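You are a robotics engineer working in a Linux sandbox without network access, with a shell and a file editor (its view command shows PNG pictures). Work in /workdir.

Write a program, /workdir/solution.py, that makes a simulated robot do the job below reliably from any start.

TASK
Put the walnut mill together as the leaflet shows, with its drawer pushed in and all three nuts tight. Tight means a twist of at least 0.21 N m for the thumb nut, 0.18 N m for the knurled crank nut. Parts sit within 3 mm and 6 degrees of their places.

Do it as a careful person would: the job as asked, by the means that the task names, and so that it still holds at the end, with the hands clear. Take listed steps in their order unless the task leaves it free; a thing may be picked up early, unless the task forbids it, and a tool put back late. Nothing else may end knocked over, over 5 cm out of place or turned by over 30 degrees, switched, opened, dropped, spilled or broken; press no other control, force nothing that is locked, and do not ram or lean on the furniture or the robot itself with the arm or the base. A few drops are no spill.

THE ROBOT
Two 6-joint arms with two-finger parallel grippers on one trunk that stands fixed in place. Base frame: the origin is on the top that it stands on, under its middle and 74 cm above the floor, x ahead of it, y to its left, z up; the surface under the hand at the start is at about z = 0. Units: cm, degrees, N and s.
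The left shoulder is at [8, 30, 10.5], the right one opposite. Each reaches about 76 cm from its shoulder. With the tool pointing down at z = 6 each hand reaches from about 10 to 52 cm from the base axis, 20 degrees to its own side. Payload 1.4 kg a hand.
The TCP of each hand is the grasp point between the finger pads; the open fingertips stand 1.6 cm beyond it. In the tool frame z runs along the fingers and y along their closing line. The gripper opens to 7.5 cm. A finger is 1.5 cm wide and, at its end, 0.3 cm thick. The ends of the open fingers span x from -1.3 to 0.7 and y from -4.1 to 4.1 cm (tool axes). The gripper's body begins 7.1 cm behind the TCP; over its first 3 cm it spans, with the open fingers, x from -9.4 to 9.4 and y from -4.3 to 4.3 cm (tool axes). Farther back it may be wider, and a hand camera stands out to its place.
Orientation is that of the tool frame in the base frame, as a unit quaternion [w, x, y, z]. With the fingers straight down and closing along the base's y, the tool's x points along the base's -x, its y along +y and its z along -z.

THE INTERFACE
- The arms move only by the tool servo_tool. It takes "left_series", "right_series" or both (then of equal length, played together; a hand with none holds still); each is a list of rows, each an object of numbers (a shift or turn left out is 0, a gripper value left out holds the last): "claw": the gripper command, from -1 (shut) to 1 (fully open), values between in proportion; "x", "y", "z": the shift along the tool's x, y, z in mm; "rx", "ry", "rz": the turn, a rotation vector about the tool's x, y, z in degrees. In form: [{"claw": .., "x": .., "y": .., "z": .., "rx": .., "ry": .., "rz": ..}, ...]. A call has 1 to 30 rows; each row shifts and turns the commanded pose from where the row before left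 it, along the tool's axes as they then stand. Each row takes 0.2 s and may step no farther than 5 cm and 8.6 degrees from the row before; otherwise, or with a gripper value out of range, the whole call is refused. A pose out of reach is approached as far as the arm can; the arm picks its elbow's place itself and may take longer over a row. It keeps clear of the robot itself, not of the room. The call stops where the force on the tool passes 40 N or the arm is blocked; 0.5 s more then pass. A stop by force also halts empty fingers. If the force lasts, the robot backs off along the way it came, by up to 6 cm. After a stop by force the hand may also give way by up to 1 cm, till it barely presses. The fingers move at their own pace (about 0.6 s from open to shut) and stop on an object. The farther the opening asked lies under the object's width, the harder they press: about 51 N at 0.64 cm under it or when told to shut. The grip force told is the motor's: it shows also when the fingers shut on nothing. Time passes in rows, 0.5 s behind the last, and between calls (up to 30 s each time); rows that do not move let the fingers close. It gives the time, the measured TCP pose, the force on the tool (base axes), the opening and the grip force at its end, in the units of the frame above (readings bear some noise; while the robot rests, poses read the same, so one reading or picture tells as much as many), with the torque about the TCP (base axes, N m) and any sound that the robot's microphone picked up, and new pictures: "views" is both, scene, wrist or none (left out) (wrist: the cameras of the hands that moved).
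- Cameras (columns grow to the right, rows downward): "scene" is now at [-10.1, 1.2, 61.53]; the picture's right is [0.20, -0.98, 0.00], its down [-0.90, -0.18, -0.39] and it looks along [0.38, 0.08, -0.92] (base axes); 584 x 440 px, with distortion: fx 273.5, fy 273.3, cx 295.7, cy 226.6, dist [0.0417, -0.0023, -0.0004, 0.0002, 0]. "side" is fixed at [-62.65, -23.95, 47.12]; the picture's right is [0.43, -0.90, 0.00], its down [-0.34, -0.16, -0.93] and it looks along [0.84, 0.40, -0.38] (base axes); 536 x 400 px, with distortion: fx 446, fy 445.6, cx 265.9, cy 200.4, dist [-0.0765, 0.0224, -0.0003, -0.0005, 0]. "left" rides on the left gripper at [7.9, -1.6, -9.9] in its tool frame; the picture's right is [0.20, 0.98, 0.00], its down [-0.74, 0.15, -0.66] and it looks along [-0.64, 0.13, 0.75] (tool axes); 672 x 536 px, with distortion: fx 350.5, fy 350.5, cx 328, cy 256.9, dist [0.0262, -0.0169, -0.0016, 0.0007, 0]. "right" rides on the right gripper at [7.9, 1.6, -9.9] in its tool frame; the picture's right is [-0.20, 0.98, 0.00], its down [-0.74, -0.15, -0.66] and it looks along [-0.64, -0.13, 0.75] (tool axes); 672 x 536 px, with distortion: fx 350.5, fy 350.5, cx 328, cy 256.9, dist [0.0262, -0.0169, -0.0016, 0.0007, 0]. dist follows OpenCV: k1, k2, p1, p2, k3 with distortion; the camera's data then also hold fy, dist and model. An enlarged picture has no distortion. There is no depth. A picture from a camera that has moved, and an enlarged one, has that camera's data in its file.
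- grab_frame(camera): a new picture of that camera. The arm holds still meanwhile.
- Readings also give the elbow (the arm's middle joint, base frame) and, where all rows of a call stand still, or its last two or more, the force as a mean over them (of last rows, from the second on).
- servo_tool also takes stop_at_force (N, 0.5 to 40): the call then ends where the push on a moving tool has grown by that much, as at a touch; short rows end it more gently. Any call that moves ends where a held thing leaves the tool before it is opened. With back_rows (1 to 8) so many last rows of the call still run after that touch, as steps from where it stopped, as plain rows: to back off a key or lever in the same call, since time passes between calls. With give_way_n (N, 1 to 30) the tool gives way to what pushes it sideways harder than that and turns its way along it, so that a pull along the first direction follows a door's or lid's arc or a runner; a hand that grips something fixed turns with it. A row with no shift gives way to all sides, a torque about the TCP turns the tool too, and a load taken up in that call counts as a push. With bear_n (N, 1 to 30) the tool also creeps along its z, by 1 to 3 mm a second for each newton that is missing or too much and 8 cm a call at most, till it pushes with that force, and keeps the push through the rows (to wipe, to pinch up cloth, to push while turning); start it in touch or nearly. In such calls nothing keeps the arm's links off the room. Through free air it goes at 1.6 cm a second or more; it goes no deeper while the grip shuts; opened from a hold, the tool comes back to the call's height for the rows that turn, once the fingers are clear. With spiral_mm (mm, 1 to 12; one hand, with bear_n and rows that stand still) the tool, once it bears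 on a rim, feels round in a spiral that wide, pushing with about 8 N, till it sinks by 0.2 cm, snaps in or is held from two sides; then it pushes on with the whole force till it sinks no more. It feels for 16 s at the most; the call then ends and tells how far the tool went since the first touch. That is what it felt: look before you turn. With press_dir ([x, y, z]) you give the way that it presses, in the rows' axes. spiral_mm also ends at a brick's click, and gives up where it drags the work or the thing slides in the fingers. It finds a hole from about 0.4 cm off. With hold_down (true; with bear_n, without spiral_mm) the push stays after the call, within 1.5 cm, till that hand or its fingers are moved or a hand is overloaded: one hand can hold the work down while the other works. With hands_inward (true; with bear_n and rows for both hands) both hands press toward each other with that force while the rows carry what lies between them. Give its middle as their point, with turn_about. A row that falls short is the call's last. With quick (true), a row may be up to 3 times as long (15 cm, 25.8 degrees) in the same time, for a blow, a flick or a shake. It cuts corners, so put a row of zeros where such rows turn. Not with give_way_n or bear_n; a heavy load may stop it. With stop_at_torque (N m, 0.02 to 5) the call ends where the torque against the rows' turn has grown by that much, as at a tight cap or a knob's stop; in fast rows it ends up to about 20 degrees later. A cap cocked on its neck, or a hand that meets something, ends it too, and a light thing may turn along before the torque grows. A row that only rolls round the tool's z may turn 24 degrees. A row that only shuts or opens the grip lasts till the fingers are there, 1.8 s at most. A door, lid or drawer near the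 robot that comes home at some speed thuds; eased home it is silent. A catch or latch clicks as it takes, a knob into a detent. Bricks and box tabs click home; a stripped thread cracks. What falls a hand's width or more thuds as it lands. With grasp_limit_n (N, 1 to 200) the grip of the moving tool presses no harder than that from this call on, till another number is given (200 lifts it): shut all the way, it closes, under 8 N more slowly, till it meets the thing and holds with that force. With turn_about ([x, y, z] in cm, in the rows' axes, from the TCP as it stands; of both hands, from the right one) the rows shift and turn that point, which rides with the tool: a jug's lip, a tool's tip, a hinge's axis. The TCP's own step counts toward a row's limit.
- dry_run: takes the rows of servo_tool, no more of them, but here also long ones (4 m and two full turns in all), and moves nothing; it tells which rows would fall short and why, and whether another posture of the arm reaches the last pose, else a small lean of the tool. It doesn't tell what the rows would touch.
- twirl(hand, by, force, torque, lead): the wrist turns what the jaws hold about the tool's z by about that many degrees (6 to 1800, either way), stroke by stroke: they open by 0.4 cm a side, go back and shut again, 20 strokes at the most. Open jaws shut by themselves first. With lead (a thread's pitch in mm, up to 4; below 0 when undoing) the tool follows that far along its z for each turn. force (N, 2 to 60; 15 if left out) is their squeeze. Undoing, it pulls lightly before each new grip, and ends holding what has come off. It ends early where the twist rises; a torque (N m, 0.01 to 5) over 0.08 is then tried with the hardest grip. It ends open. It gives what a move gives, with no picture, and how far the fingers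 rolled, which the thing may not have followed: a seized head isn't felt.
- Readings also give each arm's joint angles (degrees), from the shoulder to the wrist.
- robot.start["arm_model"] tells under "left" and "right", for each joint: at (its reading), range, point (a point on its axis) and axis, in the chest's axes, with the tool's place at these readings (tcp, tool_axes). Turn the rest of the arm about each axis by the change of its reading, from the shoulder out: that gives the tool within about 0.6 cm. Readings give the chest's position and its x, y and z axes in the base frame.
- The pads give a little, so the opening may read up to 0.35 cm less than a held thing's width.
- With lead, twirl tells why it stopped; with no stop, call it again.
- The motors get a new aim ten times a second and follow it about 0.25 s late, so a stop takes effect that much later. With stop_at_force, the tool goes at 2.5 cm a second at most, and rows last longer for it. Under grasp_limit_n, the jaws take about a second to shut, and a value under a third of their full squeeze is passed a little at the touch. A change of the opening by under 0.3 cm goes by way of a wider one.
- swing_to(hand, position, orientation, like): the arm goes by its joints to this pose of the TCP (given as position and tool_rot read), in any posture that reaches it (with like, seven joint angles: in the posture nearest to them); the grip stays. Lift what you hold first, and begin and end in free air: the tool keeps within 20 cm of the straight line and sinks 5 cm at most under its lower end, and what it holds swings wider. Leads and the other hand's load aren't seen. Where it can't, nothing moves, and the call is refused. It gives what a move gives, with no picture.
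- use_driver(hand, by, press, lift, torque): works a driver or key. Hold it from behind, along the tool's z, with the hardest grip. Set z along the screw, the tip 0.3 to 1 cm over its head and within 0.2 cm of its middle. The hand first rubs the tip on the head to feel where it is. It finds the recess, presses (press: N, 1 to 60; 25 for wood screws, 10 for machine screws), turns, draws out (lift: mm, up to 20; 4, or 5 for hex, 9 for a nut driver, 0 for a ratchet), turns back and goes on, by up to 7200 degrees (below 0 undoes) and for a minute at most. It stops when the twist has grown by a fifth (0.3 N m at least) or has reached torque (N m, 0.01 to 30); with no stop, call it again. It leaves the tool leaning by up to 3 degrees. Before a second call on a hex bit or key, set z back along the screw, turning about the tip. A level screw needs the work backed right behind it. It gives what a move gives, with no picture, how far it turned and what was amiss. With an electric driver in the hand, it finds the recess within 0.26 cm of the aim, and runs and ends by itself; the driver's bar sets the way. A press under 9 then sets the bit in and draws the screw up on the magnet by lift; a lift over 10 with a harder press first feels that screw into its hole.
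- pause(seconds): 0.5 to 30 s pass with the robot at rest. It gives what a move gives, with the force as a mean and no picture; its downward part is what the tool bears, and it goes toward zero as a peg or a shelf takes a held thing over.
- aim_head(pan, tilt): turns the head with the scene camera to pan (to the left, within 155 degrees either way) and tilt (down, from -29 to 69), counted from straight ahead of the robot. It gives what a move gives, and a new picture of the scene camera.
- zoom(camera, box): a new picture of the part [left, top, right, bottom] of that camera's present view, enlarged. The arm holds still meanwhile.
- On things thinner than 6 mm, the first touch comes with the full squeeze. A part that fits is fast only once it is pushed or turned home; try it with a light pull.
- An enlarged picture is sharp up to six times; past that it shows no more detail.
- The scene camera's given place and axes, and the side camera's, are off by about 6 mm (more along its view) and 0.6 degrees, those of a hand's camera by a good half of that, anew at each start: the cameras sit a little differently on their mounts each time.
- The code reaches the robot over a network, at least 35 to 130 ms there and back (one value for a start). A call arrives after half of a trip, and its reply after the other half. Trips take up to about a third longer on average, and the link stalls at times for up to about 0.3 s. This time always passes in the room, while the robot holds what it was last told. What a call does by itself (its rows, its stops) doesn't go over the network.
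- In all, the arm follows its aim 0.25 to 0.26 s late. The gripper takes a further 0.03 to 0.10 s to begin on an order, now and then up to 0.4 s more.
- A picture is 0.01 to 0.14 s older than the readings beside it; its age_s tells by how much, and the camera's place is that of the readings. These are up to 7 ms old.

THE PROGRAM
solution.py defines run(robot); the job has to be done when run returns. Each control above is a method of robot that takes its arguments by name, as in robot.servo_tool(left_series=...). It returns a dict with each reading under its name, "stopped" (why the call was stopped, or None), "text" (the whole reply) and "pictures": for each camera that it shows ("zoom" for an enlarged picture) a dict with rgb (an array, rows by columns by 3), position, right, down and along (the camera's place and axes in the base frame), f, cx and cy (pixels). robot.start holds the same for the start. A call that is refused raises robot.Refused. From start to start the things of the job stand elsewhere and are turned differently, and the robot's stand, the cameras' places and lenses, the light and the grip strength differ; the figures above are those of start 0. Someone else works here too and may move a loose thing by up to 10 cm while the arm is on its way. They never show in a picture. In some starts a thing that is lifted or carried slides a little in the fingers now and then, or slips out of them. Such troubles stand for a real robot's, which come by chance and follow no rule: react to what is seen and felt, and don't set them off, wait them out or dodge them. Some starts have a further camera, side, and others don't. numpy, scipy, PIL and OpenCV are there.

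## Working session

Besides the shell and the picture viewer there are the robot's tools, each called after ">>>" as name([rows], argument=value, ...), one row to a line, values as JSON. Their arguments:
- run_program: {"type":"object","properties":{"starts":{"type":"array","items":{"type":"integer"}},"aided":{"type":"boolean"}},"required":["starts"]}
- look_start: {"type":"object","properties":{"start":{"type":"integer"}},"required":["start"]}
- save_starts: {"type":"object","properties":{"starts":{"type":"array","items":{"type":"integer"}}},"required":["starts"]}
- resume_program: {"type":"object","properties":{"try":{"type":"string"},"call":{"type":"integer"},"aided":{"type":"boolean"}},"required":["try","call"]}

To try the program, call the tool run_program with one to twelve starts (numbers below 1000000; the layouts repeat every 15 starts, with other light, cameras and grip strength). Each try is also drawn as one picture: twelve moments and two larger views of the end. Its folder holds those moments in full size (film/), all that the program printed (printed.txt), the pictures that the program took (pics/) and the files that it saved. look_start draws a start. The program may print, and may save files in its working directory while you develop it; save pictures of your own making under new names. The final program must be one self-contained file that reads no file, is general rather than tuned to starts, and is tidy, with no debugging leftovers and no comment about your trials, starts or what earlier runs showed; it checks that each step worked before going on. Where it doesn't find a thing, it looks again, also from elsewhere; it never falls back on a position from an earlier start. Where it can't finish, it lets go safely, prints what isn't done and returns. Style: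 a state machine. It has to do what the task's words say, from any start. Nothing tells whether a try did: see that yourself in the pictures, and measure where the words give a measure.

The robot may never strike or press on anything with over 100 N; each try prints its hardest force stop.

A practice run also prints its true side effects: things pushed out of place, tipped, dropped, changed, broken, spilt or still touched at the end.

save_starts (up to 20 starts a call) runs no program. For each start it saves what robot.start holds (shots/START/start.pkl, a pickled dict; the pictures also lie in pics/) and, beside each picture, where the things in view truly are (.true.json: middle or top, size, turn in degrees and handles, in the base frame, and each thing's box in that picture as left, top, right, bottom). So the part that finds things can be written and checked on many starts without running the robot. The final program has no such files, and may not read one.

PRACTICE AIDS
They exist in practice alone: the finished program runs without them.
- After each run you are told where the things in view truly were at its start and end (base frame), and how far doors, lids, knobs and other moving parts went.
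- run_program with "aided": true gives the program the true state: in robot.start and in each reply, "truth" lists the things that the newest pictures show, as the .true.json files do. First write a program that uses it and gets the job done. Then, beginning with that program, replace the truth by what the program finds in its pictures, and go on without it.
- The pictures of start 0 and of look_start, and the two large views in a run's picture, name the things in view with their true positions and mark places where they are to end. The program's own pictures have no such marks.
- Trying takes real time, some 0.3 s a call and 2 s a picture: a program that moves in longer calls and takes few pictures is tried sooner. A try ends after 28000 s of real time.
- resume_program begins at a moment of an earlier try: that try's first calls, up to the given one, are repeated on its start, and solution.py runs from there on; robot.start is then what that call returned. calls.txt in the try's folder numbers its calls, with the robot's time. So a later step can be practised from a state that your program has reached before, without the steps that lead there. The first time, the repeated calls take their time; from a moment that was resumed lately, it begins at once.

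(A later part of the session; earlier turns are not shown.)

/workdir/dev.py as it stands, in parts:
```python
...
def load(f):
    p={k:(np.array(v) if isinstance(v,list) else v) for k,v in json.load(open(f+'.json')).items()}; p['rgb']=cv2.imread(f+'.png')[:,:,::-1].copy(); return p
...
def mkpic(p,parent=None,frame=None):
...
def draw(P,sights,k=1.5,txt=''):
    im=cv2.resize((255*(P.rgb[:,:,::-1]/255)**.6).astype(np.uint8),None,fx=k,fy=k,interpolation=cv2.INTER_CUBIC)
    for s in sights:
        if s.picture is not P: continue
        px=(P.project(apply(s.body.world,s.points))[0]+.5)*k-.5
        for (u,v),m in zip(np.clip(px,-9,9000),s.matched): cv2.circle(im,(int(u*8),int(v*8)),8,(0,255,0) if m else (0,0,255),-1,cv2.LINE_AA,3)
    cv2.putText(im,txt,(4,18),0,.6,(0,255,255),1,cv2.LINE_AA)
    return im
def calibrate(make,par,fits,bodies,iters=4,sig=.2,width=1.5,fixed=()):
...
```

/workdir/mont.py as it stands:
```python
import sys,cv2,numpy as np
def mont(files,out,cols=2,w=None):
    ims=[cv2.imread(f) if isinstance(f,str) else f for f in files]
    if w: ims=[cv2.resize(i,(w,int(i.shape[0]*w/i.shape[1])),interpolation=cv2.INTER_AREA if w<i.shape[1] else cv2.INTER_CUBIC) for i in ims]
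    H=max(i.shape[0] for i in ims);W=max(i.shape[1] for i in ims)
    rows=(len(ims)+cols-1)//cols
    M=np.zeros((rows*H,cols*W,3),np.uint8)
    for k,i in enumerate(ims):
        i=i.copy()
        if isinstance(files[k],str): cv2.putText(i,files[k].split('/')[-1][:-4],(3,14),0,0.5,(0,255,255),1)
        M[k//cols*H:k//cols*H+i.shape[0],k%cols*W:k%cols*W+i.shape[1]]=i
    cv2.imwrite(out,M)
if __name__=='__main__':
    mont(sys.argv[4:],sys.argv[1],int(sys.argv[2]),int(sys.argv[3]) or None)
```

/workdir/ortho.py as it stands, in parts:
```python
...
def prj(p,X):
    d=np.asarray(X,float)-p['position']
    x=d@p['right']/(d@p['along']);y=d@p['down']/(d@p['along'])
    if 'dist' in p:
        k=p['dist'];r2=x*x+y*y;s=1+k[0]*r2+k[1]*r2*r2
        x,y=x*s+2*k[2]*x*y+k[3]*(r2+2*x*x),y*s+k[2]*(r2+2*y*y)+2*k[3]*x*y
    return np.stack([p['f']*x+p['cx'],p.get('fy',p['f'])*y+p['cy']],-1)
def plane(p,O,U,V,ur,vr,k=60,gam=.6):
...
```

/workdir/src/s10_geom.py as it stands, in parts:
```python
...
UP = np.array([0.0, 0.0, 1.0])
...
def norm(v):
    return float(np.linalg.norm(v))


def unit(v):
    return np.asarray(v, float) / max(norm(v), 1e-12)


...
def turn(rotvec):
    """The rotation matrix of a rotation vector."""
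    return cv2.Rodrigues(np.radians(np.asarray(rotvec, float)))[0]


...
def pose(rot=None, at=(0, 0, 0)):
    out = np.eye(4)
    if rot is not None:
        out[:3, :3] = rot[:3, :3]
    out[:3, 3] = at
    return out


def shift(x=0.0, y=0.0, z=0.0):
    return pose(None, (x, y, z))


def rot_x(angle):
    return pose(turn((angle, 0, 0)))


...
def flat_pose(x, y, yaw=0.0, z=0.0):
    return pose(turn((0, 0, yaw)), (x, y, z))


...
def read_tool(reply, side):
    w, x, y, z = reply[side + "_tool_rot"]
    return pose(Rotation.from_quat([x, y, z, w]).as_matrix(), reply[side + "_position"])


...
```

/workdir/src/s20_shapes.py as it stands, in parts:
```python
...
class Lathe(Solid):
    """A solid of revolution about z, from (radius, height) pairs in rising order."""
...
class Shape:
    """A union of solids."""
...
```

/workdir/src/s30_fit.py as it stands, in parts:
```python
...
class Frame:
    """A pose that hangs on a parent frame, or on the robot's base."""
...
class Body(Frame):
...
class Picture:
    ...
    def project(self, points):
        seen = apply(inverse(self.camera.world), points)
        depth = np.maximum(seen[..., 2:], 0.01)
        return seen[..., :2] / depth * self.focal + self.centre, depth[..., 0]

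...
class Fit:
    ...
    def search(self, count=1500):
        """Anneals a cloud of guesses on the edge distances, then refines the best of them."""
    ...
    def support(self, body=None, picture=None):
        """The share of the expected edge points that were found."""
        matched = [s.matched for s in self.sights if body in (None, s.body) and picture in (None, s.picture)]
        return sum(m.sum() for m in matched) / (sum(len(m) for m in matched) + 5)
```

>>> run_program(starts=[0,1,2,3,4,5,6,7,8,10,13,14], aided=true)

```text
start 0: the program ran to its end; ended at 9 s after 16 calls; force stops 0; side effects: none; picture: runs/009_start0/film.png
truly, at the start (base frame, cm): walnut mill base middle [28.7, 10.0, 9.4], turned -131.0 degrees; nut drawer middle [49.1, 19.0, 2.3], turned -114.0 degrees; burr ring middle [41.8, 46.5, 1.0], turned 126.0 degrees; burr spindle middle [-7.0, -9.9, 1.2], turned 51.0 degrees; mill hopper middle [45.5, 36.1, 2.7], turned -45.0 degrees; bridge bar middle [15.1, -19.8, 0.5], turned -7.0 degrees; brass bushing middle [41.6, 0.4, 1.1], turned -69.0 degrees; mill crank middle [5.5, -5.6, 2.2], turned -136.0 degrees; thumb nut middle [16.4, 20.4, 0.7], turned 61.0 degrees; thumb nut middle [33.5, -5.9, 0.7], turned -134.0 degrees; knurled crank nut middle [30.6, 34.2, 0.7], turned 67.0 degrees; bag of walnuts middle [17.0, -42.4, 9.5], turned -147.0 degrees; spindle block middle [26.5, -9.5, 1.5], turned -135.0 degrees; leaflet middle [59.3, -2.9, 13.3], turned -138.0 degrees; cinnamon tin middle [82.7, 23.3, 6.4], turned -124.0 degrees
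truly, at the end (base frame, cm): walnut mill base middle [28.7, 10.0, 9.4], turned -131.0 degrees; nut drawer middle [49.1, 19.0, 2.3], turned -114.0 degrees; burr ring middle [41.8, 46.5, 1.0], turned 126.0 degrees; burr spindle middle [-7.0, -9.9, 1.2], turned 51.0 degrees; mill hopper middle [45.5, 36.1, 2.7], turned -45.0 degrees; bridge bar middle [15.1, -19.8, 0.5], turned -7.0 degrees; brass bushing middle [41.6, 0.4, 1.1], turned -69.0 degrees; mill crank middle [5.5, -5.6, 2.2], turned -136.0 degrees; thumb nut middle [16.4, 20.4, 0.7], turned 61.0 degrees; thumb nut middle [33.5, -5.9, 0.7], turned -134.0 degrees; knurled crank nut middle [30.6, 34.2, 0.7], turned 67.0 degrees; bag of walnuts middle [17.0, -42.4, 9.5], turned -147.0 degrees; spindle block middle [26.5, -9.5, 1.5], turned -135.0 degrees
17 223

start 1: the program ran to its end; ended at 8 s after 16 calls; force stops 0; side effects: none; picture: runs/009_start1/film.png
truly, at the start (base frame, cm): walnut mill base middle [29.1, 14.8, 9.4], turned 85.0 degrees; nut drawer middle [42.3, 29.3, 2.3], turned -131.0 degrees; burr ring middle [56.0, 33.6, 1.0], turned -82.0 degrees; burr spindle middle [9.9, 5.6, 1.2], turned 49.0 degrees; mill hopper middle [61.3, 22.2, 2.7], turned -38.0 degrees; bridge bar middle [17.7, -20.9, 0.5], turned -132.0 degrees; brass bushing middle [39.2, -0.8, 1.1], turned -131.0 degrees; mill crank middle [4.1, -17.8, 2.2], turned 43.0 degrees; thumb nut middle [20.3, 2.7, 0.7], turned -137.0 degrees; thumb nut middle [23.0, -3.5, 0.7], turned -144.0 degrees; knurled crank nut middle [43.7, 4.8, 0.7], turned 14.0 degrees; bag of walnuts middle [17.0, -42.4, 9.5], turned -147.0 degrees; spindle block middle [26.5, -9.5, 1.5], turned -135.0 degrees; leaflet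 middle [48.9, -12.3, 13.3], turned -141.0 degrees; cinnamon tin middle [82.7, 23.3, 6.4], turned -124.0 degrees
truly, at the end (base frame, cm): walnut mill base middle [29.1, 14.8, 9.4], turned 85.0 degrees; nut drawer middle [42.3, 29.3, 2.3], turned -131.0 degrees; burr ring middle [56.0, 33.6, 1.0], turned -82.0 degrees; burr spindle middle [9.9, 5.6, 1.2], turned 49.0 degrees; mill hopper middle [61.3, 22.2, 2.7], turned -38.0 degrees; bridge bar middle [17.7, -20.9, 0.5], turned -132.0 degrees; brass bushing middle [39.2, -0.8, 1.1], turned -131.0 degrees; mill crank middle [4.1, -17.8, 2.2], turned 43.0 degrees; thumb nut middle [20.3, 2.7, 0.7], turned -137.0 degrees; thumb nut middle [23.0, -3.5, 0.7], turned -144.0 degrees; knurled crank nut middle [43.7, 4.8, 0.7], turned 14.0 degrees; bag of walnuts middle [17.0, -42.4, 9.5], turned -147.0 degrees; leaflet middle [48.9, -12.3, 13.3], turned -141.0 degrees; spindle block middle [26.5, -9.5, 1.5], turned -135.0 degrees
16 223

start 2: the program ran to its end; ended at 9 s after 16 calls; force stops 0; side effects: none; picture: runs/009_start2/film.png
truly, at the start (base frame, cm): walnut mill base middle [17.1, -5.4, 9.4], turned -67.0 degrees; nut drawer middle [28.5, 16.9, 2.3], turned -94.0 degrees; burr ring middle [35.1, 37.9, 1.0], turned 146.0 degrees; burr spindle middle [46.2, -25.3, 1.2], turned 160.0 degrees; mill hopper middle [43.3, 4.5, 2.7], turned -32.0 degrees; bridge bar middle [19.7, -37.8, 0.5], turned -90.0 degrees; brass bushing middle [13.8, 13.6, 1.1], turned -138.0 degrees; mill crank middle [47.4, -42.1, 2.2], turned -117.0 degrees; thumb nut middle [32.6, -20.8, 0.7], turned 65.0 degrees; thumb nut middle [20.8, -49.0, 0.7], turned -134.0 degrees; knurled crank nut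 middle [17.3, 8.2, 0.7], turned 73.0 degrees; spindle block middle [41.1, -22.2, 1.5], turned -92.0 degrees; cinnamon tin middle [57.0, 40.0, 6.4], turned -79.0 degrees; bag of walnuts middle [57.0, -53.0, 9.5], turned -102.0 degrees; leaflet middle [61.7, -5.3, 13.3], turned -90.0 degrees
truly, at the end (base frame, cm): walnut mill base middle [17.1, -5.4, 9.4], turned -67.0 degrees; nut drawer middle [28.5, 16.9, 2.3], turned -94.0 degrees; burr ring middle [35.1, 37.9, 1.0], turned 146.0 degrees; burr spindle middle [46.2, -25.3, 1.2], turned 160.0 degrees; mill hopper middle [43.3, 4.5, 2.7], turned -32.0 degrees; bridge bar middle [19.7, -37.8, 0.5], turned -90.0 degrees; brass bushing middle [13.8, 13.6, 1.1], turned -138.0 degrees; mill crank middle [47.4, -42.1, 2.2], turned -117.0 degrees; thumb nut middle [32.6, -20.8, 0.7], turned 65.0 degrees; thumb nut middle [20.8, -49.0, 0.7], turned -134.0 degrees; knurled crank nut middle [17.3, 8.2, 0.7], turned 73.0 degrees; spindle block middle [41.1, -22.2, 1.5], turned -92.0 degrees; cinnamon tin middle [57.0, 40.0, 6.4], turned -79.0 degrees; bag of walnuts middle [57.0, -53.0, 9.5], turned -102.0 degrees
17 224

start 3: the program ran to its end; ended at 9 s after 16 calls; force stops 0; side effects: none; picture: runs/009_start3/film.png
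truly, at the start (base frame, cm): walnut mill base middle [34.8, 4.0, 9.4], turned 128.0 degrees; nut drawer middle [52.6, 46.2, 2.3], turned -70.0 degrees; burr ring middle [44.8, 30.8, 1.0], turned 67.0 degrees; burr spindle middle [22.1, 20.7, 1.2], turned 120.0 degrees; mill hopper middle [66.4, 17.9, 2.7], turned -32.0 degrees; bridge bar middle [12.7, -13.4, 0.5], turned -14.0 degrees; brass bushing middle [65.0, 40.0, 1.1], turned 149.0 degrees; mill crank middle [-6.1, -9.6, 2.2], turned -27.0 degrees; thumb nut middle [28.9, -25.7, 0.7], turned -150.0 degrees; thumb nut middle [13.9, 9.9, 0.7], turned 34.0 degrees; knurled crank nut middle [44.4, 17.9, 0.7], turned -1.0 degrees; spindle block middle [26.5, -9.5, 1.5], turned -135.0 degrees; bag of walnuts middle [17.0, -42.4, 9.5], turned -147.0 degrees; leaflet middle [53.8, -10.3, 13.3], turned -131.0 degrees; cinnamon tin middle [82.7, 23.3, 6.4], turned -124.0 degrees
truly, at the end (base frame, cm): walnut mill base middle [34.8, 4.0, 9.4], turned 128.0 degrees; nut drawer middle [52.6, 46.2, 2.3], turned -70.0 degrees; burr ring middle [44.8, 30.8, 1.0], turned 67.0 degrees; burr spindle middle [22.1, 20.7, 1.2], turned 120.0 degrees; mill hopper middle [66.4, 17.9, 2.7], turned -32.0 degrees; bridge bar middle [12.7, -13.4, 0.5], turned -14.0 degrees; brass bushing middle [65.0, 40.0, 1.1], turned 149.0 degrees; mill crank middle [-6.1, -9.6, 2.2], turned -27.0 degrees; thumb nut middle [28.9, -25.7, 0.7], turned -150.0 degrees; thumb nut middle [13.9, 9.9, 0.7], turned 34.0 degrees; knurled crank nut middle [44.4, 17.9, 0.7], turned -1.0 degrees; spindle block middle [26.5, -9.5, 1.5], turned -135.0 degrees; bag of walnuts middle [17.0, -42.4, 9.5], turned -147.0 degrees; leaflet middle [53.8, -10.3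, 13.3], turned -131.0 degrees
22 195

start 4: the program ran to its end; ended at 9 s after 16 calls; force stops 0; side effects: none; picture: runs/009_start4/film.png
truly, at the start (base frame, cm): walnut mill base middle [19.3, 18.8, 9.4], turned -87.0 degrees; nut drawer middle [42.3, 37.9, 2.3], turned 162.0 degrees; burr ring middle [44.7, 7.1, 1.0], turned 77.0 degrees; burr spindle middle [9.9, -13.2, 1.8], turned 126.0 degrees; mill hopper middle [66.1, 33.0, 2.7], turned -13.0 degrees; bridge bar middle [20.0, -25.0, 0.5], turned 63.0 degrees; brass bushing middle [26.8, 2.6, 1.1], turned -60.0 degrees; mill crank middle [32.2, -4.9, 2.2], turned 132.0 degrees; thumb nut middle [33.3, 8.7, 0.7], turned -168.0 degrees; thumb nut middle [37.2, -1.1, 0.7], turned 65.0 degrees; knurled crank nut middle [14.1, -10.7, 0.7], turned -116.0 degrees; bag of walnuts middle [17.0, -42.4, 9.5], turned -147.0 degrees; spindle block middle [26.5, -9.5, 1.5], turned -135.0 degrees; leaflet middle [55.8, -9.2, 13.3], turned -132.0 degrees; cinnamon tin middle [82.7, 23.3, 6.4], turned -124.0 degrees
truly, at the end (base frame, cm): walnut mill base middle [19.3, 18.8, 9.4], turned -87.0 degrees; nut drawer middle [42.3, 37.9, 2.3], turned 162.0 degrees; burr ring middle [44.7, 7.1, 1.0], turned 77.0 degrees; burr spindle middle [9.9, -13.2, 1.8], turned 126.0 degrees; mill hopper middle [66.1, 33.0, 2.7], turned -13.0 degrees; bridge bar middle [20.0, -25.0, 0.5], turned 63.0 degrees; brass bushing middle [26.8, 2.6, 1.1], turned -60.0 degrees; mill crank middle [32.2, -4.9, 2.2], turned 132.0 degrees; thumb nut middle [33.3, 8.7, 0.7], turned -168.0 degrees; thumb nut middle [37.2, -1.1, 0.7], turned 65.0 degrees; knurled crank nut middle [14.1, -10.7, 0.7], turned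 -116.0 degrees; bag of walnuts middle [17.0, -42.4, 9.5], turned -147.0 degrees; spindle block middle [26.5, -9.5, 1.5], turned -135.0 degrees; leaflet middle [55.8, -9.2, 13.3], turned -132.0 degrees
23 194

start 5: the program ran to its end; ended at 10 s after 16 calls; force stops 0; side effects: none; picture: runs/009_start5/film.png
truly, at the start (base frame, cm): walnut mill base middle [28.8, 19.3, 9.4], turned 171.0 degrees; nut drawer middle [52.6, 27.6, 2.3], turned -141.0 degrees; burr ring middle [64.4, 22.4, 1.0], turned -54.0 degrees; burr spindle middle [15.7, -4.9, 1.2], turned -156.0 degrees; mill hopper middle [61.3, 40.6, 2.7], turned 67.0 degrees; bridge bar middle [9.1, -18.1, 0.5], turned -71.0 degrees; brass bushing middle [30.1, 41.4, 1.1], turned -103.0 degrees; mill crank middle [44.6, 2.7, 2.2], turned 13.0 degrees; thumb nut middle [25.5, -16.9, 0.7], turned -95.0 degrees; thumb nut middle [34.2, 0.0, 0.7], turned -52.0 degrees; knurled crank nut middle [49.9, 17.5, 0.7], turned 127.0 degrees; bag of walnuts middle [20.5, -38.9, 9.5], turned -147.0 degrees; spindle block middle [30.1, -6.0, 1.5], turned -135.0 degrees; leaflet middle [56.8, -9.3, 13.3], turned -132.0 degrees; tea tin middle [2.5, -59.8, 5.8], turned -124.0 degrees
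truly, at the end (base frame, cm): walnut mill base middle [28.8, 19.3, 9.4], turned 171.0 degrees; nut drawer middle [52.6, 27.6, 2.3], turned -141.0 degrees; burr ring middle [64.4, 22.4, 1.0], turned -54.0 degrees; burr spindle middle [15.7, -4.9, 1.2], turned -156.0 degrees; mill hopper middle [61.3, 40.6, 2.7], turned 67.0 degrees; bridge bar middle [9.1, -18.1, 0.5], turned -71.0 degrees; brass bushing middle [30.1, 41.4, 1.1], turned -103.0 degrees; mill crank middle [44.6, 2.7, 2.2], turned 13.0 degrees; thumb nut middle [25.5, -16.9, 0.7], turned -95.0 degrees; thumb nut middle [34.2, 0.0, 0.7], turned -52.0 degrees; knurled crank nut middle [49.9, 17.5, 0.7], turned 127.0 degrees; bag of walnuts middle [20.5, -38.9, 9.5], turned -147.0 degrees; spindle block middle [30.1, -6.0, 1.5], turned -135.0 degrees; leaflet middle [56.8, -9.3, 13.3], turned -132.0 degrees
21 167

start 6: the program ran to its end; ended at 10 s after 16 calls; force stops 0; side effects: none; picture: runs/009_start6/film.png
truly, at the start (base frame, cm): walnut mill base middle [31.3, 20.0, 9.4], turned -98.0 degrees; nut drawer middle [41.4, 41.1, 2.3], turned -65.0 degrees; burr ring middle [67.6, 32.4, 1.0], turned 18.0 degrees; burr spindle middle [30.0, -12.0, 1.2], turned 74.0 degrees; mill hopper middle [72.9, 18.8, 2.7], turned -107.0 degrees; bridge bar middle [22.3, -11.8, 0.5], turned 124.0 degrees; brass bushing middle [49.8, 52.5, 1.1], turned 42.0 degrees; mill crank middle [32.0, -28.8, 2.2], turned 46.0 degrees; thumb nut middle [45.8, 9.4, 0.7], turned 124.0 degrees; thumb nut middle [15.9, 8.6, 0.7], turned 63.0 degrees; knurled crank nut middle [34.3, -0.4, 0.7], turned 93.0 degrees; bag of walnuts middle [20.5, -38.9, 9.5], turned -147.0 degrees; spindle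 block middle [30.1, -6.0, 1.5], turned -135.0 degrees; leaflet middle [57.4, -9.5, 13.3], turned -135.0 degrees; tea tin middle [2.5, -59.8, 5.8], turned -124.0 degrees
truly, at the end (base frame, cm): walnut mill base middle [31.3, 20.0, 9.4], turned -98.0 degrees; nut drawer middle [41.4, 41.1, 2.3], turned -65.0 degrees; burr ring middle [67.6, 32.4, 1.0], turned 18.0 degrees; burr spindle middle [30.0, -12.0, 1.2], turned 74.0 degrees; mill hopper middle [72.9, 18.8, 2.7], turned -107.0 degrees; bridge bar middle [22.3, -11.8, 0.5], turned 124.0 degrees; brass bushing middle [49.8, 52.5, 1.1], turned 42.0 degrees; mill crank middle [32.0, -28.8, 2.2], turned 46.0 degrees; thumb nut middle [45.8, 9.4, 0.7], turned 124.0 degrees; thumb nut middle [15.9, 8.6, 0.7], turned 63.0 degrees; knurled crank nut middle [34.3, -0.4, 0.7], turned 93.0 degrees; bag of walnuts middle [20.5, -38.9, 9.5], turned -147.0 degrees; spindle block middle [30.1, -6.0, 1.5], turned -135.0 degrees; leaflet middle [57.4, -9.5, 13.3], turned -135.0 degrees
23 194

start 7: the program ran to its end; ended at 9 s after 16 calls; force stops 0; side effects: none; picture: runs/009_start7/film.png
truly, at the start (base frame, cm): walnut mill base middle [41.8, 8.0, 9.4], turned 150.0 degrees; nut drawer middle [43.7, 35.6, 2.3], turned -153.0 degrees; burr ring middle [26.3, 25.6, 1.0], turned 71.0 degrees; burr spindle middle [24.8, 14.9, 1.2], turned 127.0 degrees; mill hopper middle [64.3, 29.5, 2.7], turned 124.0 degrees; bridge bar middle [36.6, -27.3, 0.5], turned 169.0 degrees; brass bushing middle [37.0, 25.5, 1.1], turned -28.0 degrees; mill crank middle [13.8, -5.0, 2.2], turned 54.0 degrees; thumb nut middle [16.3, 5.8, 0.7], turned 120.0 degrees; thumb nut middle [6.6, -14.4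, 0.7], turned 100.0 degrees; knurled crank nut middle [17.2, 22.9, 0.7], turned -54.0 degrees; bag of walnuts middle [20.5, -38.9, 9.5], turned -147.0 degrees; spindle block middle [30.1, -6.0, 1.5], turned -135.0 degrees; leaflet middle [60.4, -5.5, 13.3], turned -138.0 degrees; tea tin middle [2.5, -59.8, 5.8], turned -124.0 degrees
truly, at the end (base frame, cm): walnut mill base middle [41.8, 8.0, 9.4], turned 150.0 degrees; nut drawer middle [43.7, 35.6, 2.3], turned -153.0 degrees; burr ring middle [26.3, 25.6, 1.0], turned 71.0 degrees; burr spindle middle [24.8, 14.9, 1.2], turned 127.0 degrees; mill hopper middle [64.3, 29.5, 2.7], turned 124.0 degrees; bridge bar middle [36.6, -27.3, 0.5], turned 169.0 degrees; brass bushing middle [37.0, 25.5, 1.1], turned -28.0 degrees; mill crank middle [13.8, -5.0, 2.2], turned 54.0 degrees; thumb nut middle [16.3, 5.8, 0.7], turned 120.0 degrees; thumb nut middle [6.6, -14.4, 0.7], turned 100.0 degrees; knurled crank nut middle [17.2, 22.9, 0.7], turned -54.0 degrees; bag of walnuts middle [20.5, -38.9, 9.5], turned -147.0 degrees; spindle block middle [30.1, -6.0, 1.5], turned -135.0 degrees
18 163

start 8: the program ran to its end; ended at 9 s after 16 calls; force stops 0; side effects: none; picture: runs/009_start8/film.png
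truly, at the start (base frame, cm): walnut mill base middle [16.1, 13.7, 9.4], turned -86.0 degrees; nut drawer middle [24.2, 34.9, 2.3], turned 132.0 degrees; burr ring middle [6.6, 53.3, 1.0], turned 113.0 degrees; burr spindle middle [43.7, 22.1, 1.2], turned 36.0 degrees; mill hopper middle [46.1, 55.3, 2.7], turned 89.0 degrees; bridge bar middle [38.8, -7.3, 0.5], turned -95.0 degrees; brass bushing middle [40.5, 40.2, 1.1], turned -121.0 degrees; mill crank middle [13.5, -8.4, 2.2], turned 102.0 degrees; thumb nut middle [31.6, 23.3, 0.7], turned 91.0 degrees; thumb nut middle [47.2, 11.8, 0.7], turned -80.0 degrees; knurled crank nut middle [53.5, -2.7, 0.7], turned 84.0 degrees; bag of walnuts middle [57.0, -23.0, 9.5], turned -102.0 degrees; leaflet middle [62.2, 21.7, 13.3], turned -91.0 degrees; spindle block middle [40.5, 7.0, 1.5], turned -90.0 degrees; tea tin middle [59.0, -50.5, 5.8], turned -79.0 degrees; walnut baklava middle [36.4, -58.1, 1.7], turned -60.0 degrees
truly, at the end (base frame, cm): walnut mill base middle [16.1, 13.7, 9.4], turned -86.0 degrees; nut drawer middle [24.2, 34.9, 2.3], turned 132.0 degrees; burr ring middle [6.6, 53.3, 1.0], turned 113.0 degrees; burr spindle middle [43.7, 22.1, 1.2], turned 36.0 degrees; mill hopper middle [46.1, 55.3, 2.7], turned 89.0 degrees; bridge bar middle [38.8, -7.3, 0.5], turned -95.0 degrees; brass bushing middle [40.5, 40.2, 1.1], turned -121.0 degrees; mill crank middle [13.5, -8.4, 2.2], turned 102.0 degrees; thumb nut middle [31.6, 23.3, 0.7], turned 91.0 degrees; thumb nut middle [47.2, 11.8, 0.7], turned -80.0 degrees; knurled crank nut middle [53.5, -2.7, 0.7], turned 84.0 degrees; bag of walnuts middle [57.0, -23.0, 9.5], turned -102.0 degrees; spindle block middle [40.5, 7.0, 1.5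], turned -90.0 degrees; leaflet middle [62.2, 21.7, 13.3], turned -91.0 degrees; pistachio baklava middle [29.6, -58.1, 1.7], turned -60.0 degrees; walnut baklava middle [36.4, -58.1, 1.7], turned -60.0 degrees
19 218

start 10: the program ran to its end; ended at 9 s after 16 calls; force stops 0; side effects: none; picture: runs/009_start10/film.png
truly, at the start (base frame, cm): walnut mill base middle [34.4, 25.3, 9.4], turned 61.0 degrees; nut drawer middle [57.4, 43.8, 2.3], turned -177.0 degrees; burr ring middle [40.2, 41.9, 1.0], turned 55.0 degrees; burr spindle middle [35.5, 3.5, 1.2], turned -121.0 degrees; mill hopper middle [48.7, 11.9, 2.7], turned 115.0 degrees; bridge bar middle [4.4, -14.1, 0.5], turned 37.0 degrees; brass bushing middle [49.8, 29.9, 1.1], turned -111.0 degrees; mill crank middle [16.7, -3.4, 2.2], turned 23.0 degrees; thumb nut middle [18.4, -13.6, 0.7], turned 20.0 degrees; thumb nut middle [40.5, 4.2, 0.7], turned -9.0 degrees; knurled crank nut middle [33.4, -22.4, 0.7], turned 52.0 degrees; bag of walnuts middle [20.5, -38.9, 9.5], turned -147.0 degrees; spindle block middle [30.1, -6.0, 1.5], turned -135.0 degrees; leaflet middle [59.9, -5.3, 13.3], turned -132.0 degrees; tea tin middle [2.5, -59.8, 5.8], turned -124.0 degrees
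truly, at the end (base frame, cm): walnut mill base middle [34.4, 25.3, 9.4], turned 61.0 degrees; nut drawer middle [57.4, 43.8, 2.3], turned -177.0 degrees; burr ring middle [40.2, 41.9, 1.0], turned 55.0 degrees; burr spindle middle [35.5, 3.5, 1.2], turned -121.0 degrees; mill hopper middle [48.7, 11.9, 2.7], turned 115.0 degrees; bridge bar middle [4.4, -14.1, 0.5], turned 37.0 degrees; brass bushing middle [49.8, 29.9, 1.1], turned -111.0 degrees; mill crank middle [16.7, -3.4, 2.2], turned 23.0 degrees; thumb nut middle [18.4, -13.6, 0.7], turned 20.0 degrees; thumb nut middle [40.5, 4.2, 0.7], turned -9.0 degrees; knurled crank nut middle [33.4, -22.4, 0.7], turned 52.0 degrees; bag of walnuts middle [20.5, -38.9, 9.5], turned -147.0 degrees; spindle block middle [30.1, -6.0, 1.5], turned -135.0 degrees; leaflet middle [59.9, -5.3, 13.3], turned -132.0 degrees
19 168

start 13: the program ran to its end; ended at 10 s after 16 calls; force stops 0; side effects: none; picture: runs/009_start13/film.png
truly, at the start (base frame, cm): walnut mill base middle [40.2, -2.6, 9.4], turned 2.0 degrees; nut drawer middle [22.6, -3.9, 2.3], turned 106.0 degrees; burr ring middle [20.0, 9.3, 1.0], turned -95.0 degrees; burr spindle middle [26.9, 12.9, 1.2], turned -13.0 degrees; mill hopper middle [4.5, 11.6, 2.7], turned 100.0 degrees; bridge bar middle [65.1, -8.3, 0.5], turned 51.0 degrees; brass bushing middle [31.2, -17.4, 1.1], turned 4.0 degrees; mill crank middle [54.4, -4.7, 2.2], turned 105.0 degrees; thumb nut middle [62.3, 7.3, 0.7], turned -66.0 degrees; thumb nut middle [49.0, 18.0, 0.7], turned -39.0 degrees; knurled crank nut middle [38.0, 10.9, 0.7], turned 42.0 degrees; leaflet middle [34.3, 35.4, 13.3], turned 0.0 degrees; spindle block middle [53.0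, 10.5, 1.5], turned 0.0 degrees; cinnamon tin middle [-10.0, 27.0, 6.4], turned 11.0 degrees
truly, at the end (base frame, cm): walnut mill base middle [40.2, -2.6, 9.4], turned 2.0 degrees; nut drawer middle [22.6, -3.9, 2.3], turned 106.0 degrees; burr ring middle [20.0, 9.3, 1.0], turned -95.0 degrees; burr spindle middle [26.9, 12.9, 1.2], turned -13.0 degrees; mill hopper middle [4.5, 11.6, 2.7], turned 100.0 degrees; bridge bar middle [65.1, -8.3, 0.5], turned 51.0 degrees; brass bushing middle [31.2, -17.4, 1.1], turned 4.0 degrees; mill crank middle [54.4, -4.7, 2.2], turned 105.0 degrees; thumb nut middle [62.3, 7.3, 0.7], turned -66.0 degrees; thumb nut middle [49.0, 18.0, 0.7], turned -39.0 degrees; knurled crank nut middle [38.0, 10.9, 0.7], turned 42.0 degrees; leaflet middle [34.3, 35.4, 13.3], turned 0.0 degrees; spindle block middle [53.0, 10.5, 1.5], turned 0.0 degrees
20 189

start 14: the program ran to its end; ended at 10 s after 16 calls; force stops 0; side effects: none; picture: runs/009_start14/film.png
truly, at the start (base frame, cm): walnut mill base middle [20.6, 17.8, 9.4], turned 6.0 degrees; nut drawer middle [21.1, 39.6, 2.3], turned 124.0 degrees; burr ring middle [20.7, 60.9, 1.0], turned -107.0 degrees; burr spindle middle [41.5, 38.3, 1.2], turned -35.0 degrees; mill hopper middle [43.7, 56.8, 2.7], turned 125.0 degrees; bridge bar middle [36.8, -6.7, 0.5], turned 109.0 degrees; brass bushing middle [30.3, 51.3, 1.1], turned 111.0 degrees; mill crank middle [48.6, -4.5, 2.2], turned -77.0 degrees; thumb nut middle [35.5, 24.1, 0.7], turned 124.0 degrees; thumb nut middle [44.5, 17.5, 0.7], turned -15.0 degrees; knurled crank nut middle [22.5, 1.8, 0.7], turned -118.0 degrees; bag of walnuts middle [57.0, -23.0, 9.5], turned -102.0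 degrees; chocolate baklava middle [43.2, -58.1, 1.7], turned -60.0 degrees; pistachio baklava middle [22.8, -58.1, 1.7], turned -60.0 degrees; spindle block middle [40.5, 7.0, 1.5], turned -90.0 degrees; baklava tray middle [33.0, -66.0, 0.6], turned -90.0 degrees
truly, at the end (base frame, cm): walnut mill base middle [20.6, 17.8, 9.4], turned 6.0 degrees; nut drawer middle [21.1, 39.6, 2.3], turned 124.0 degrees; burr ring middle [20.7, 60.9, 1.0], turned -107.0 degrees; burr spindle middle [41.5, 38.3, 1.2], turned -35.0 degrees; mill hopper middle [43.7, 56.8, 2.7], turned 125.0 degrees; bridge bar middle [36.8, -6.7, 0.5], turned 109.0 degrees; brass bushing middle [30.3, 51.3, 1.1], turned 111.0 degrees; mill crank middle [48.6, -4.5, 2.2], turned -77.0 degrees; thumb nut middle [35.5, 24.1, 0.7], turned 124.0 degrees; thumb nut middle [44.5, 17.5, 0.7], turned -15.0 degrees; knurled crank nut middle [22.5, 1.8, 0.7], turned -118.0 degrees; bag of walnuts middle [57.0, -23.0, 9.5], turned -102.0 degrees; pistachio baklava middle [29.6, -58.1, 1.7], turned -60.0 degrees; walnut baklava middle [36.4, -58.1, 1.7], turned -60.0 degrees; pistachio baklava middle [22.8, -58.1, 1.7], turned -60.0 degrees; chocolate baklava middle [43.2, -58.1, 1.7], turned -60.0 degrees
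21 168
```

```bash
cd /workdir
cat > /tmp/c2.py <<'E'
exec(open('/workdir/dev.py').read())
def nut(ro,rt,ri,rb,zb,zc): return Shape(Lathe((rb,0),(rb,zb),(ro,zb),(ro,zc),(rt,1.4),cuts=[Lathe((ri,0),(ri,1.4))]))
def bushing(ri,rb,zb,ch): return Shape(Lathe((rb,0),(rb,zb),(1.3,zb),(1.3,2.1-ch),(1.3-ch,2.1),cuts=[Lathe((ri,0),(ri,2.1))]))
def ring(ri,lw,lh,lz,ro): return Shape(Lathe((ro,0),(ro,2),cuts=[Lathe((ri,0),(ri,2))]),box(lw,(2.5,3.3),(lz,lh)),box(lw,(-3.3,-2.5),(lz,lh)))
def hopper(ro,zo,zc,ri,zi,rt,rn): return Shape(Lathe((ro,0),(ro,zo),(rn,zo),(4.3,zc),(4.3,5.4),cuts=[Lathe((ri,0),(ri,zi),(rt,zc),(rt,5.4))]))
def bridge(rh,rc): return Shape(box(6.8,1.5,(0,1),cuts=[Lathe((r,0),(r,1),at=shift(x)) for x,r in ((-5.4,rh),(0,rc),(5.4,rh))]))
def crank(sq,hh,aw,ah,ax,ae,kx,k0,k1,k2,z1,z2): return Shape(Lathe((1.3,0),(1.3,hh),cuts=[box(sq,sq,(0,hh))]),box((ax,ae),aw,(0,ah)),Lathe((k0,ah),(k1,z1),(k1,z2),(k2,4.4),at=shift(kx)))
def drawer(w,L,h,t,ft,fz,kz,kr,kl,sr,fl): 
    return Shape(box(w,(6.65-L,6.65),(0,h),cuts=[box(w-t,(6.65-L+t,6.65-t),(fl,h))]),box(5.2,(6.65-L-ft,6.65-L),(fz,4.5)),Lathe((kr,-6.65),(kr,-6.65+kl),(sr,-6.65+kl),(sr,6.65-L-ft),at=shift(z=kz)@rot_x(-90)))
D={'thumb nut':(nut,dict(ro=1.48,rt=1.44,ri=.46,rb=1.1,zb=.3,zc=1.3),16,0),'knurled crank nut':(nut,dict(ro=1.28,rt=1.24,ri=.36,rb=1.,zb=.3,zc=1.3),18,0),
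'brass bushing':(bushing,dict(ri=.65,rb=.88,zb=.9,ch=.04),14,0),'burr ring':(ring,dict(ri=1.85,lw=.42,lh=.7,lz=0,ro=2.6),10,0),
'mill hopper':(hopper,dict(ro=3.1,zo=1.2,zc=4.4,ri=2.7,zi=1.2,rt=4.0,rn=3.0),12,0),'bridge bar':(bridge,dict(rh=.5,rc=.95),13,0),
'mill crank':(crank,dict(sq=.42,hh=.7,aw=.9,ah=.6,ax=1.1,ae=8.9,kx=8.2,k0=.7,k1=1.3,k2=.75,z1=2.2,z2=3.7),15,-4.1),
'nut drawer':(drawer,dict(w=4.5,L=10.4,h=4,t=.5,ft=.8,fz=0,kz=2.4,kr=.9,kl=.9,sr=.45,fl=.4),9,0)}
ims=[]
SS=[pickle.load(open(f'runs/007_start{k}/shots.pkl','rb')) for k in (11,26)]
S8=pickle.load(open('runs/008_start0/shots.pkl','rb'))
for n,(mk,par,zi,ox) in D.items():
    t=[t for t in SS[0][0][3]['truth']+pickle.load(open('runs/007_start11/log.pkl','rb'))[0][2]['truth'] if t['name']==n]
    t=min(t,key=lambda t:t['centre'][0])
    B=Body(mk(**par),flat_pose(*t['centre'][:2],t['yaw'])@shift(ox)); fits=[]; Bs=[B]
    P=mkpic(load(f'runs/003_start11/pics/0{zi:02d}_zoom')); fits.append(Fit([(P,B)],{B:[1.5,1.5,.5,.5,.5,1]}).search())
    for S in SS:
        for s in S:
            if s[0]==n and ('dist' in s[4])==(n=='nut drawer'):
                B=Body(mk(**par),flat_pose(*t['centre'][:2],t['yaw'])@shift(ox)); Bs.append(B)
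                T=Frame(read_tool(s[3],s[1])); P=mkpic(s[4],T)
                fits.append(Fit([(P,B)],{T:[.8,.8,.8,3,3,3]}).search())
    t=[t for t in pickle.load(open('runs/008_start0/log.pkl','rb'))[0][2]['truth'] if t['name']==n][-1]
    for i in {'nut drawer':[1,2,32],'mill hopper':[34,28],'brass bushing':[2],'burr ring':[28],'thumb nut':[35]}.get(n,[]):
        B=Body(mk(**par),flat_pose(*t['centre'][:2],t['yaw'])); Bs.append(B); s=S8[i]
        if s[1]=='scene': fits.append(Fit([(mkpic(s[4]),B)],{B:[1,1,.7,.5,.5,1]}).search())
        else:
            T=Frame(read_tool(s[3],s[1])); P=mkpic(s[4],T); T.local=T.local@pose(turn((.45,1.4,-3.55)),(.88,-.45,-.18))
            fits.append(Fit([(P,B)],{T:[.3,.3,.3,.6,.6,.6]}).search())
    print(n,[round(F.support(),2) for F in fits],end=' ')
    calibrate(mk,par,fits,Bs,iters=2,width=4); calibrate(mk,par,fits,Bs)
    for F in fits[::2]:
        P=F.pairs[0][0]; px=P.project(F.pairs[0][1].corners)[0]; lo=np.maximum(px.min(0)-10,0); hi=np.minimum(px.max(0)+10,P.size); k=min(390/(hi-lo)); im=draw(P,F.sights,k)
        ims.append(im[int(lo[1]*k):int(hi[1]*k),int(lo[0]*k):int(hi[0]*k)])
mont(ims,'/tmp/a.png',5)
E
python3 /tmp/c2.py
```

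```text
thumb nut [np.float64(0.68), np.float64(0.73), np.float64(0.72), np.float64(0.71)] ro=1.481(10), rt=1.477(11), ri=0.475(7), rb=1.100(200), zb=0.285(17), zc=1.394(9)
ro=1.482(6), rt=1.477(6), ri=0.478(6), rb=1.100(200), zb=0.258(18), zc=1.396(9)
knurled crank nut [np.float64(0.72), np.float64(0.65), np.float64(0.67)] ro=1.271(9), rt=1.270(9), ri=0.385(7), rb=0.923(25), zb=0.468(19), zc=1.402(11)
ro=1.272(8), rt=1.262(9), ri=0.384(7), rb=0.925(23), zb=0.488(22), zc=1.402(200)
brass bushing [np.float64(0.75), np.float64(0.85), np.float64(0.85), np.float64(0.96)] ri=0.665(5), rb=0.878(10), zb=0.960(14), ch=0.017(4)
ri=0.655(5), rb=0.865(10), zb=0.980(14), ch=-0.004(5)
burr ring [np.float64(0.71), np.float64(0.84), np.float64(0.8), np.float64(0.82)] ri=1.842(7), lw=0.385(6), lh=0.799(30), lz=0.011(33), ro=2.571(10)
ri=1.846(8), lw=0.384(7), lh=0.759(32), lz=-0.031(34), ro=2.581(10)
mill hopper [np.float64(0.6), np.float64(0.67), np.float64(0.63), np.float64(0.67), np.float64(0.68)] ro=3.251(7), zo=1.239(12), zc=4.298(10), ri=2.654(5), zi=1.168(14), rt=3.998(4), rn=3.111(12)
ro=3.288(7), zo=1.220(12), zc=4.203(11), ri=2.654(5), zi=1.141(15), rt=3.996(4), rn=3.132(12)
bridge bar [np.float64(0.94), np.float64(0.92), np.float64(0.93)] rh=0.480(5), rc=0.960(5)
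rh=0.477(5), rc=0.958(5)
mill crank [np.float64(0.62), np.float64(0.58), np.float64(0.57)] sq=0.424(5), hh=0.747(14), aw=0.813(3), ah=0.801(11), ax=1.096(13), ae=9.169(26), kx=8.226(13), k0=0.670(11), k1=1.252(5), k2=0.798(6), z1=2.106(19), z2=3.680(15)
sq=0.432(5), hh=0.756(14), aw=0.823(4), ah=0.816(10), ax=1.167(10), ae=9.357(33), kx=8.355(25), k0=0.606(13), k1=1.259(6), k2=0.810(7), z1=2.166(21), z2=3.753(16)
nut drawer [np.float64(0.5), np.float64(0.6), np.float64(0.56), np.float64(0.77), np.float64(0.71), np.float64(0.57)] w=4.399(5), L=10.429(10), h=3.927(10), t=0.298(4), ft=0.807(8), fz=0.076(21), kz=2.416(17), kr=0.906(10), kl=0.899(19), sr=0.421(17), fl=0.297(17)
w=4.404(6), L=10.457(10), h=3.909(11), t=0.315(5), ft=0.774(8), fz=0.059(22), kz=2.413(17), kr=0.921(10), kl=0.943(19), sr=0.393(21), fl=0.256(18)
```

View /tmp/a.png

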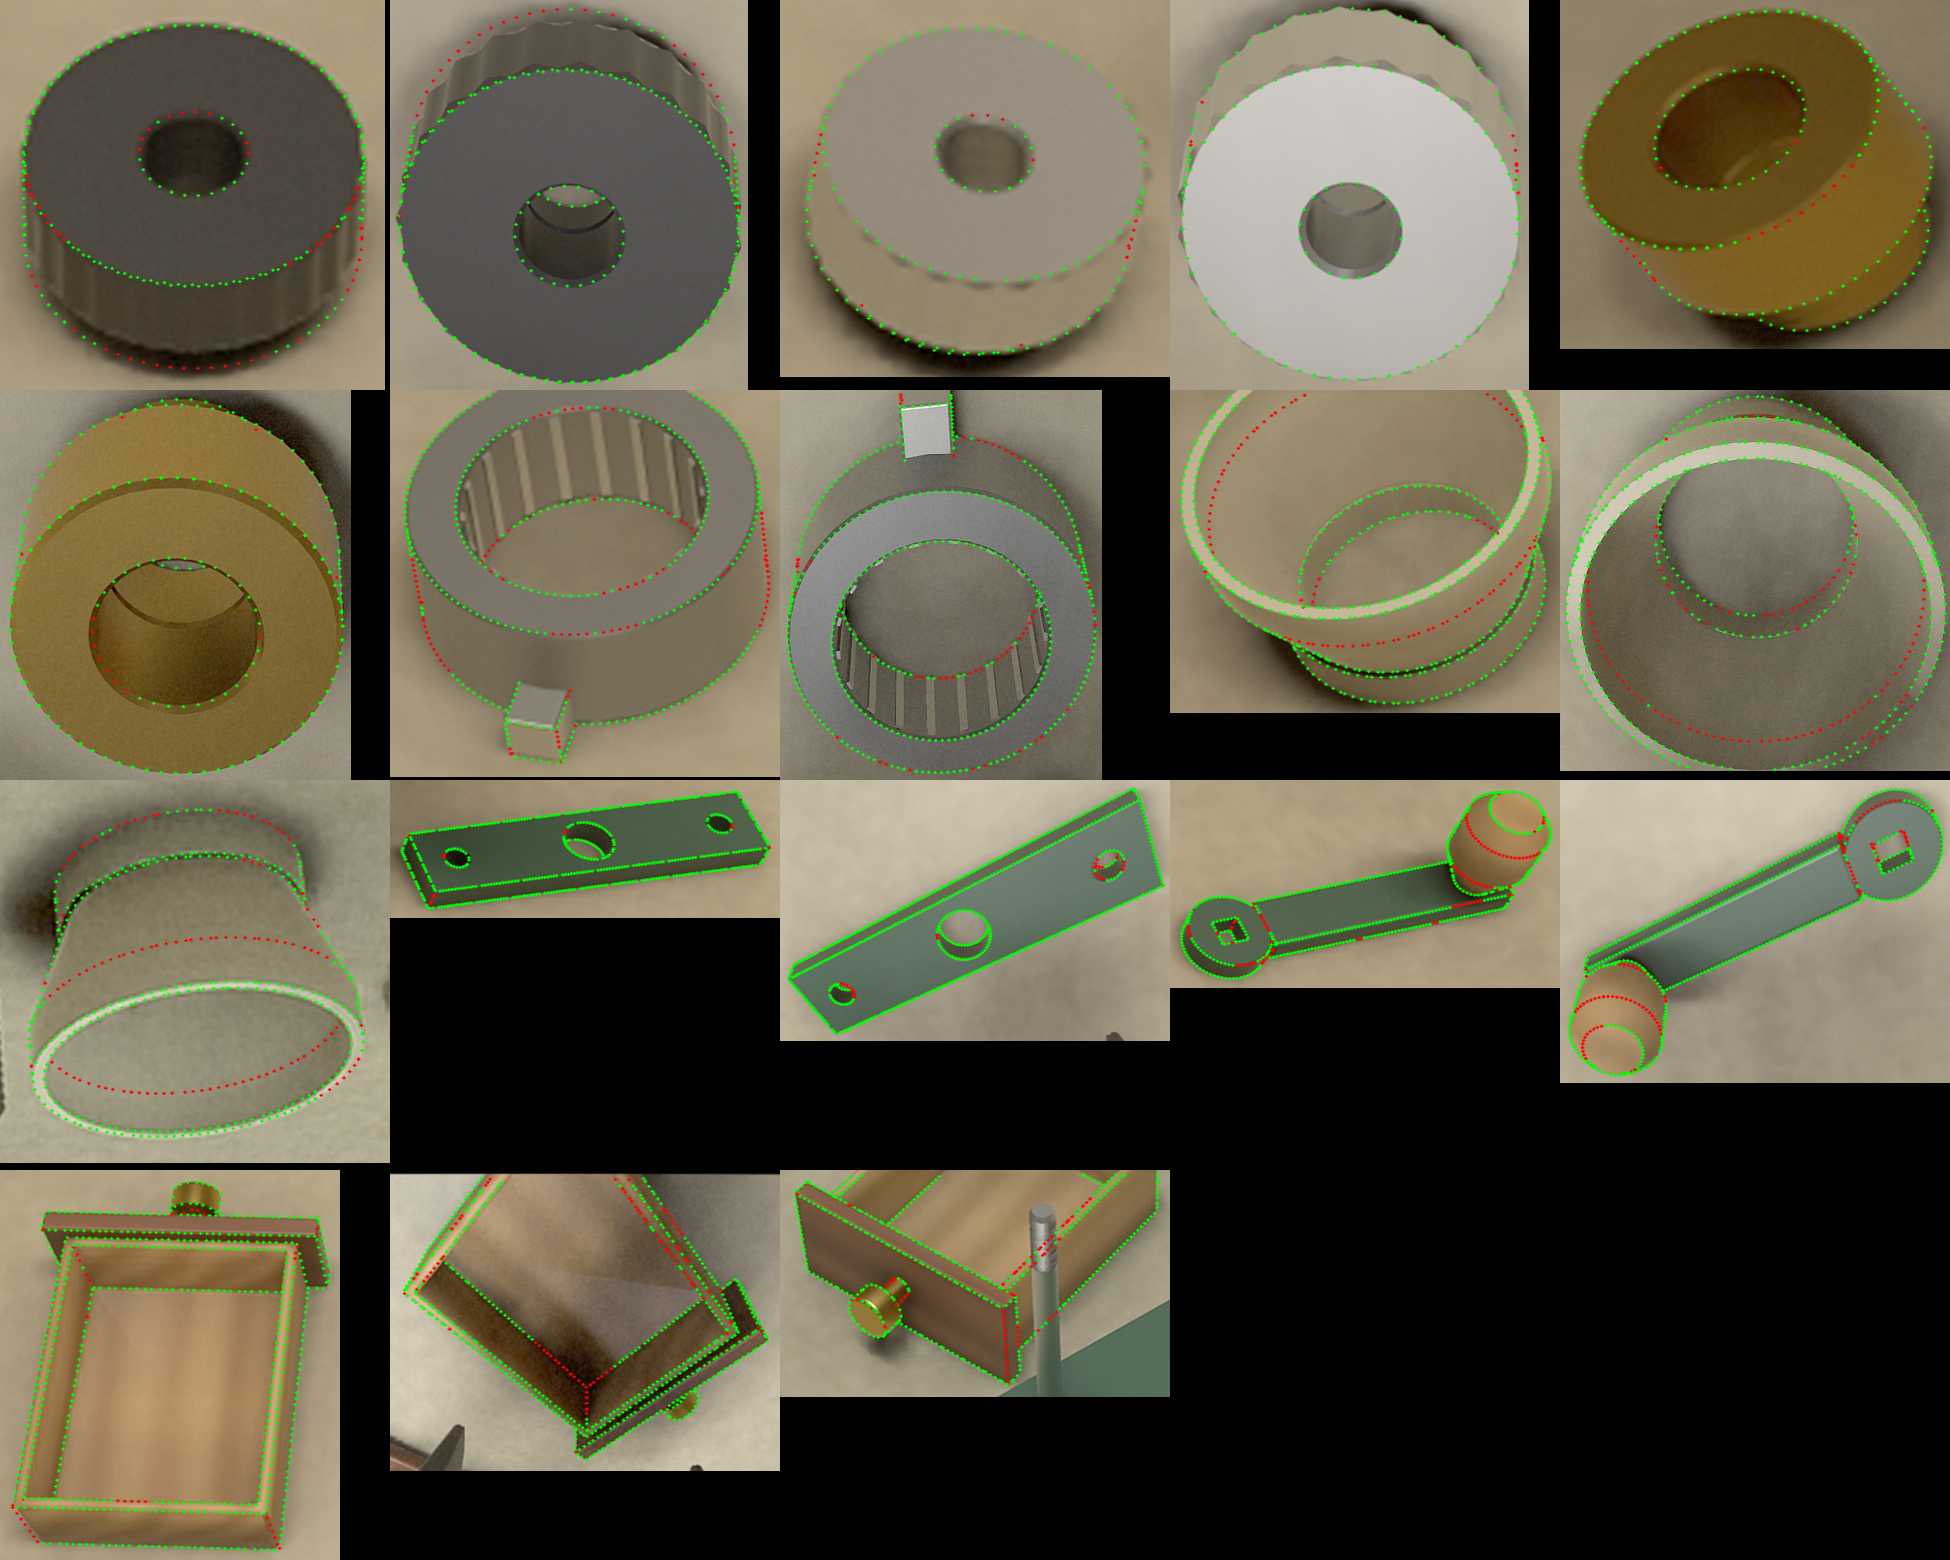

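```bash
cd /workdir && python3 - <<'E'
exec(open('/workdir/ortho.py').read())
S=pickle.load(open('runs/008_start0/shots.pkl','rb'))
p=S[4][4]
def hit(p,uv,z):
    d=p['along']+p['right']*(uv[0]-p['cx'])/p['f']+p['down']*(uv[1]-p['cy'])/p['f']; return p['position']+d*(z-p['position'][2])/d[2]
k=584/330
a=hit(p,(208*k,234*k),1.95); b=hit(p,(121*k,24*k),.42); print(norm(a-b))
U=unit(b-a); V=unit(np.cross(UP,U))
im=plane(p,a,U,V,(-1,16),(-2,2),110,.8)
# mosaic
def ortho(n):
    S=pickle.load(open(f'runs/009_start{n}/shots.pkl','rb'))
    x=np.arange(85,-20,-.14);y=np.arange(70,-62,-.14)
    X=np.stack([*np.meshgrid(x,y,indexing='ij'),np.zeros((len(x),len(y)))],-1)
    o=np.zeros(X.shape,np.uint8)
    for s in S:
        if s[0]=='tile':
            m=prj(s[3],X).astype(np.float32); h,w=s[3]['rgb'].shape[:2]; ok=(m[...,0]>0)&(m[...,0]<w-1)&(m[...,1]>0)&(m[...,1]<h-1)
            o[ok]=cv2.remap(s[3]['rgb'],m,None,cv2.INTER_LINEAR)[ok]
    print(s[3]['rgb'].shape,s[3]['f'])
    return o[:,:,::-1]
o=np.hstack([ortho(4),ortho(14)])
cv2.imwrite('/tmp/a.png',np.vstack([im[:,:1870],o[:,:1870]]))
E
```

```text
14.571059422644266
(443, 584, 3) 846.5
(443, 584, 3) 916.4
```

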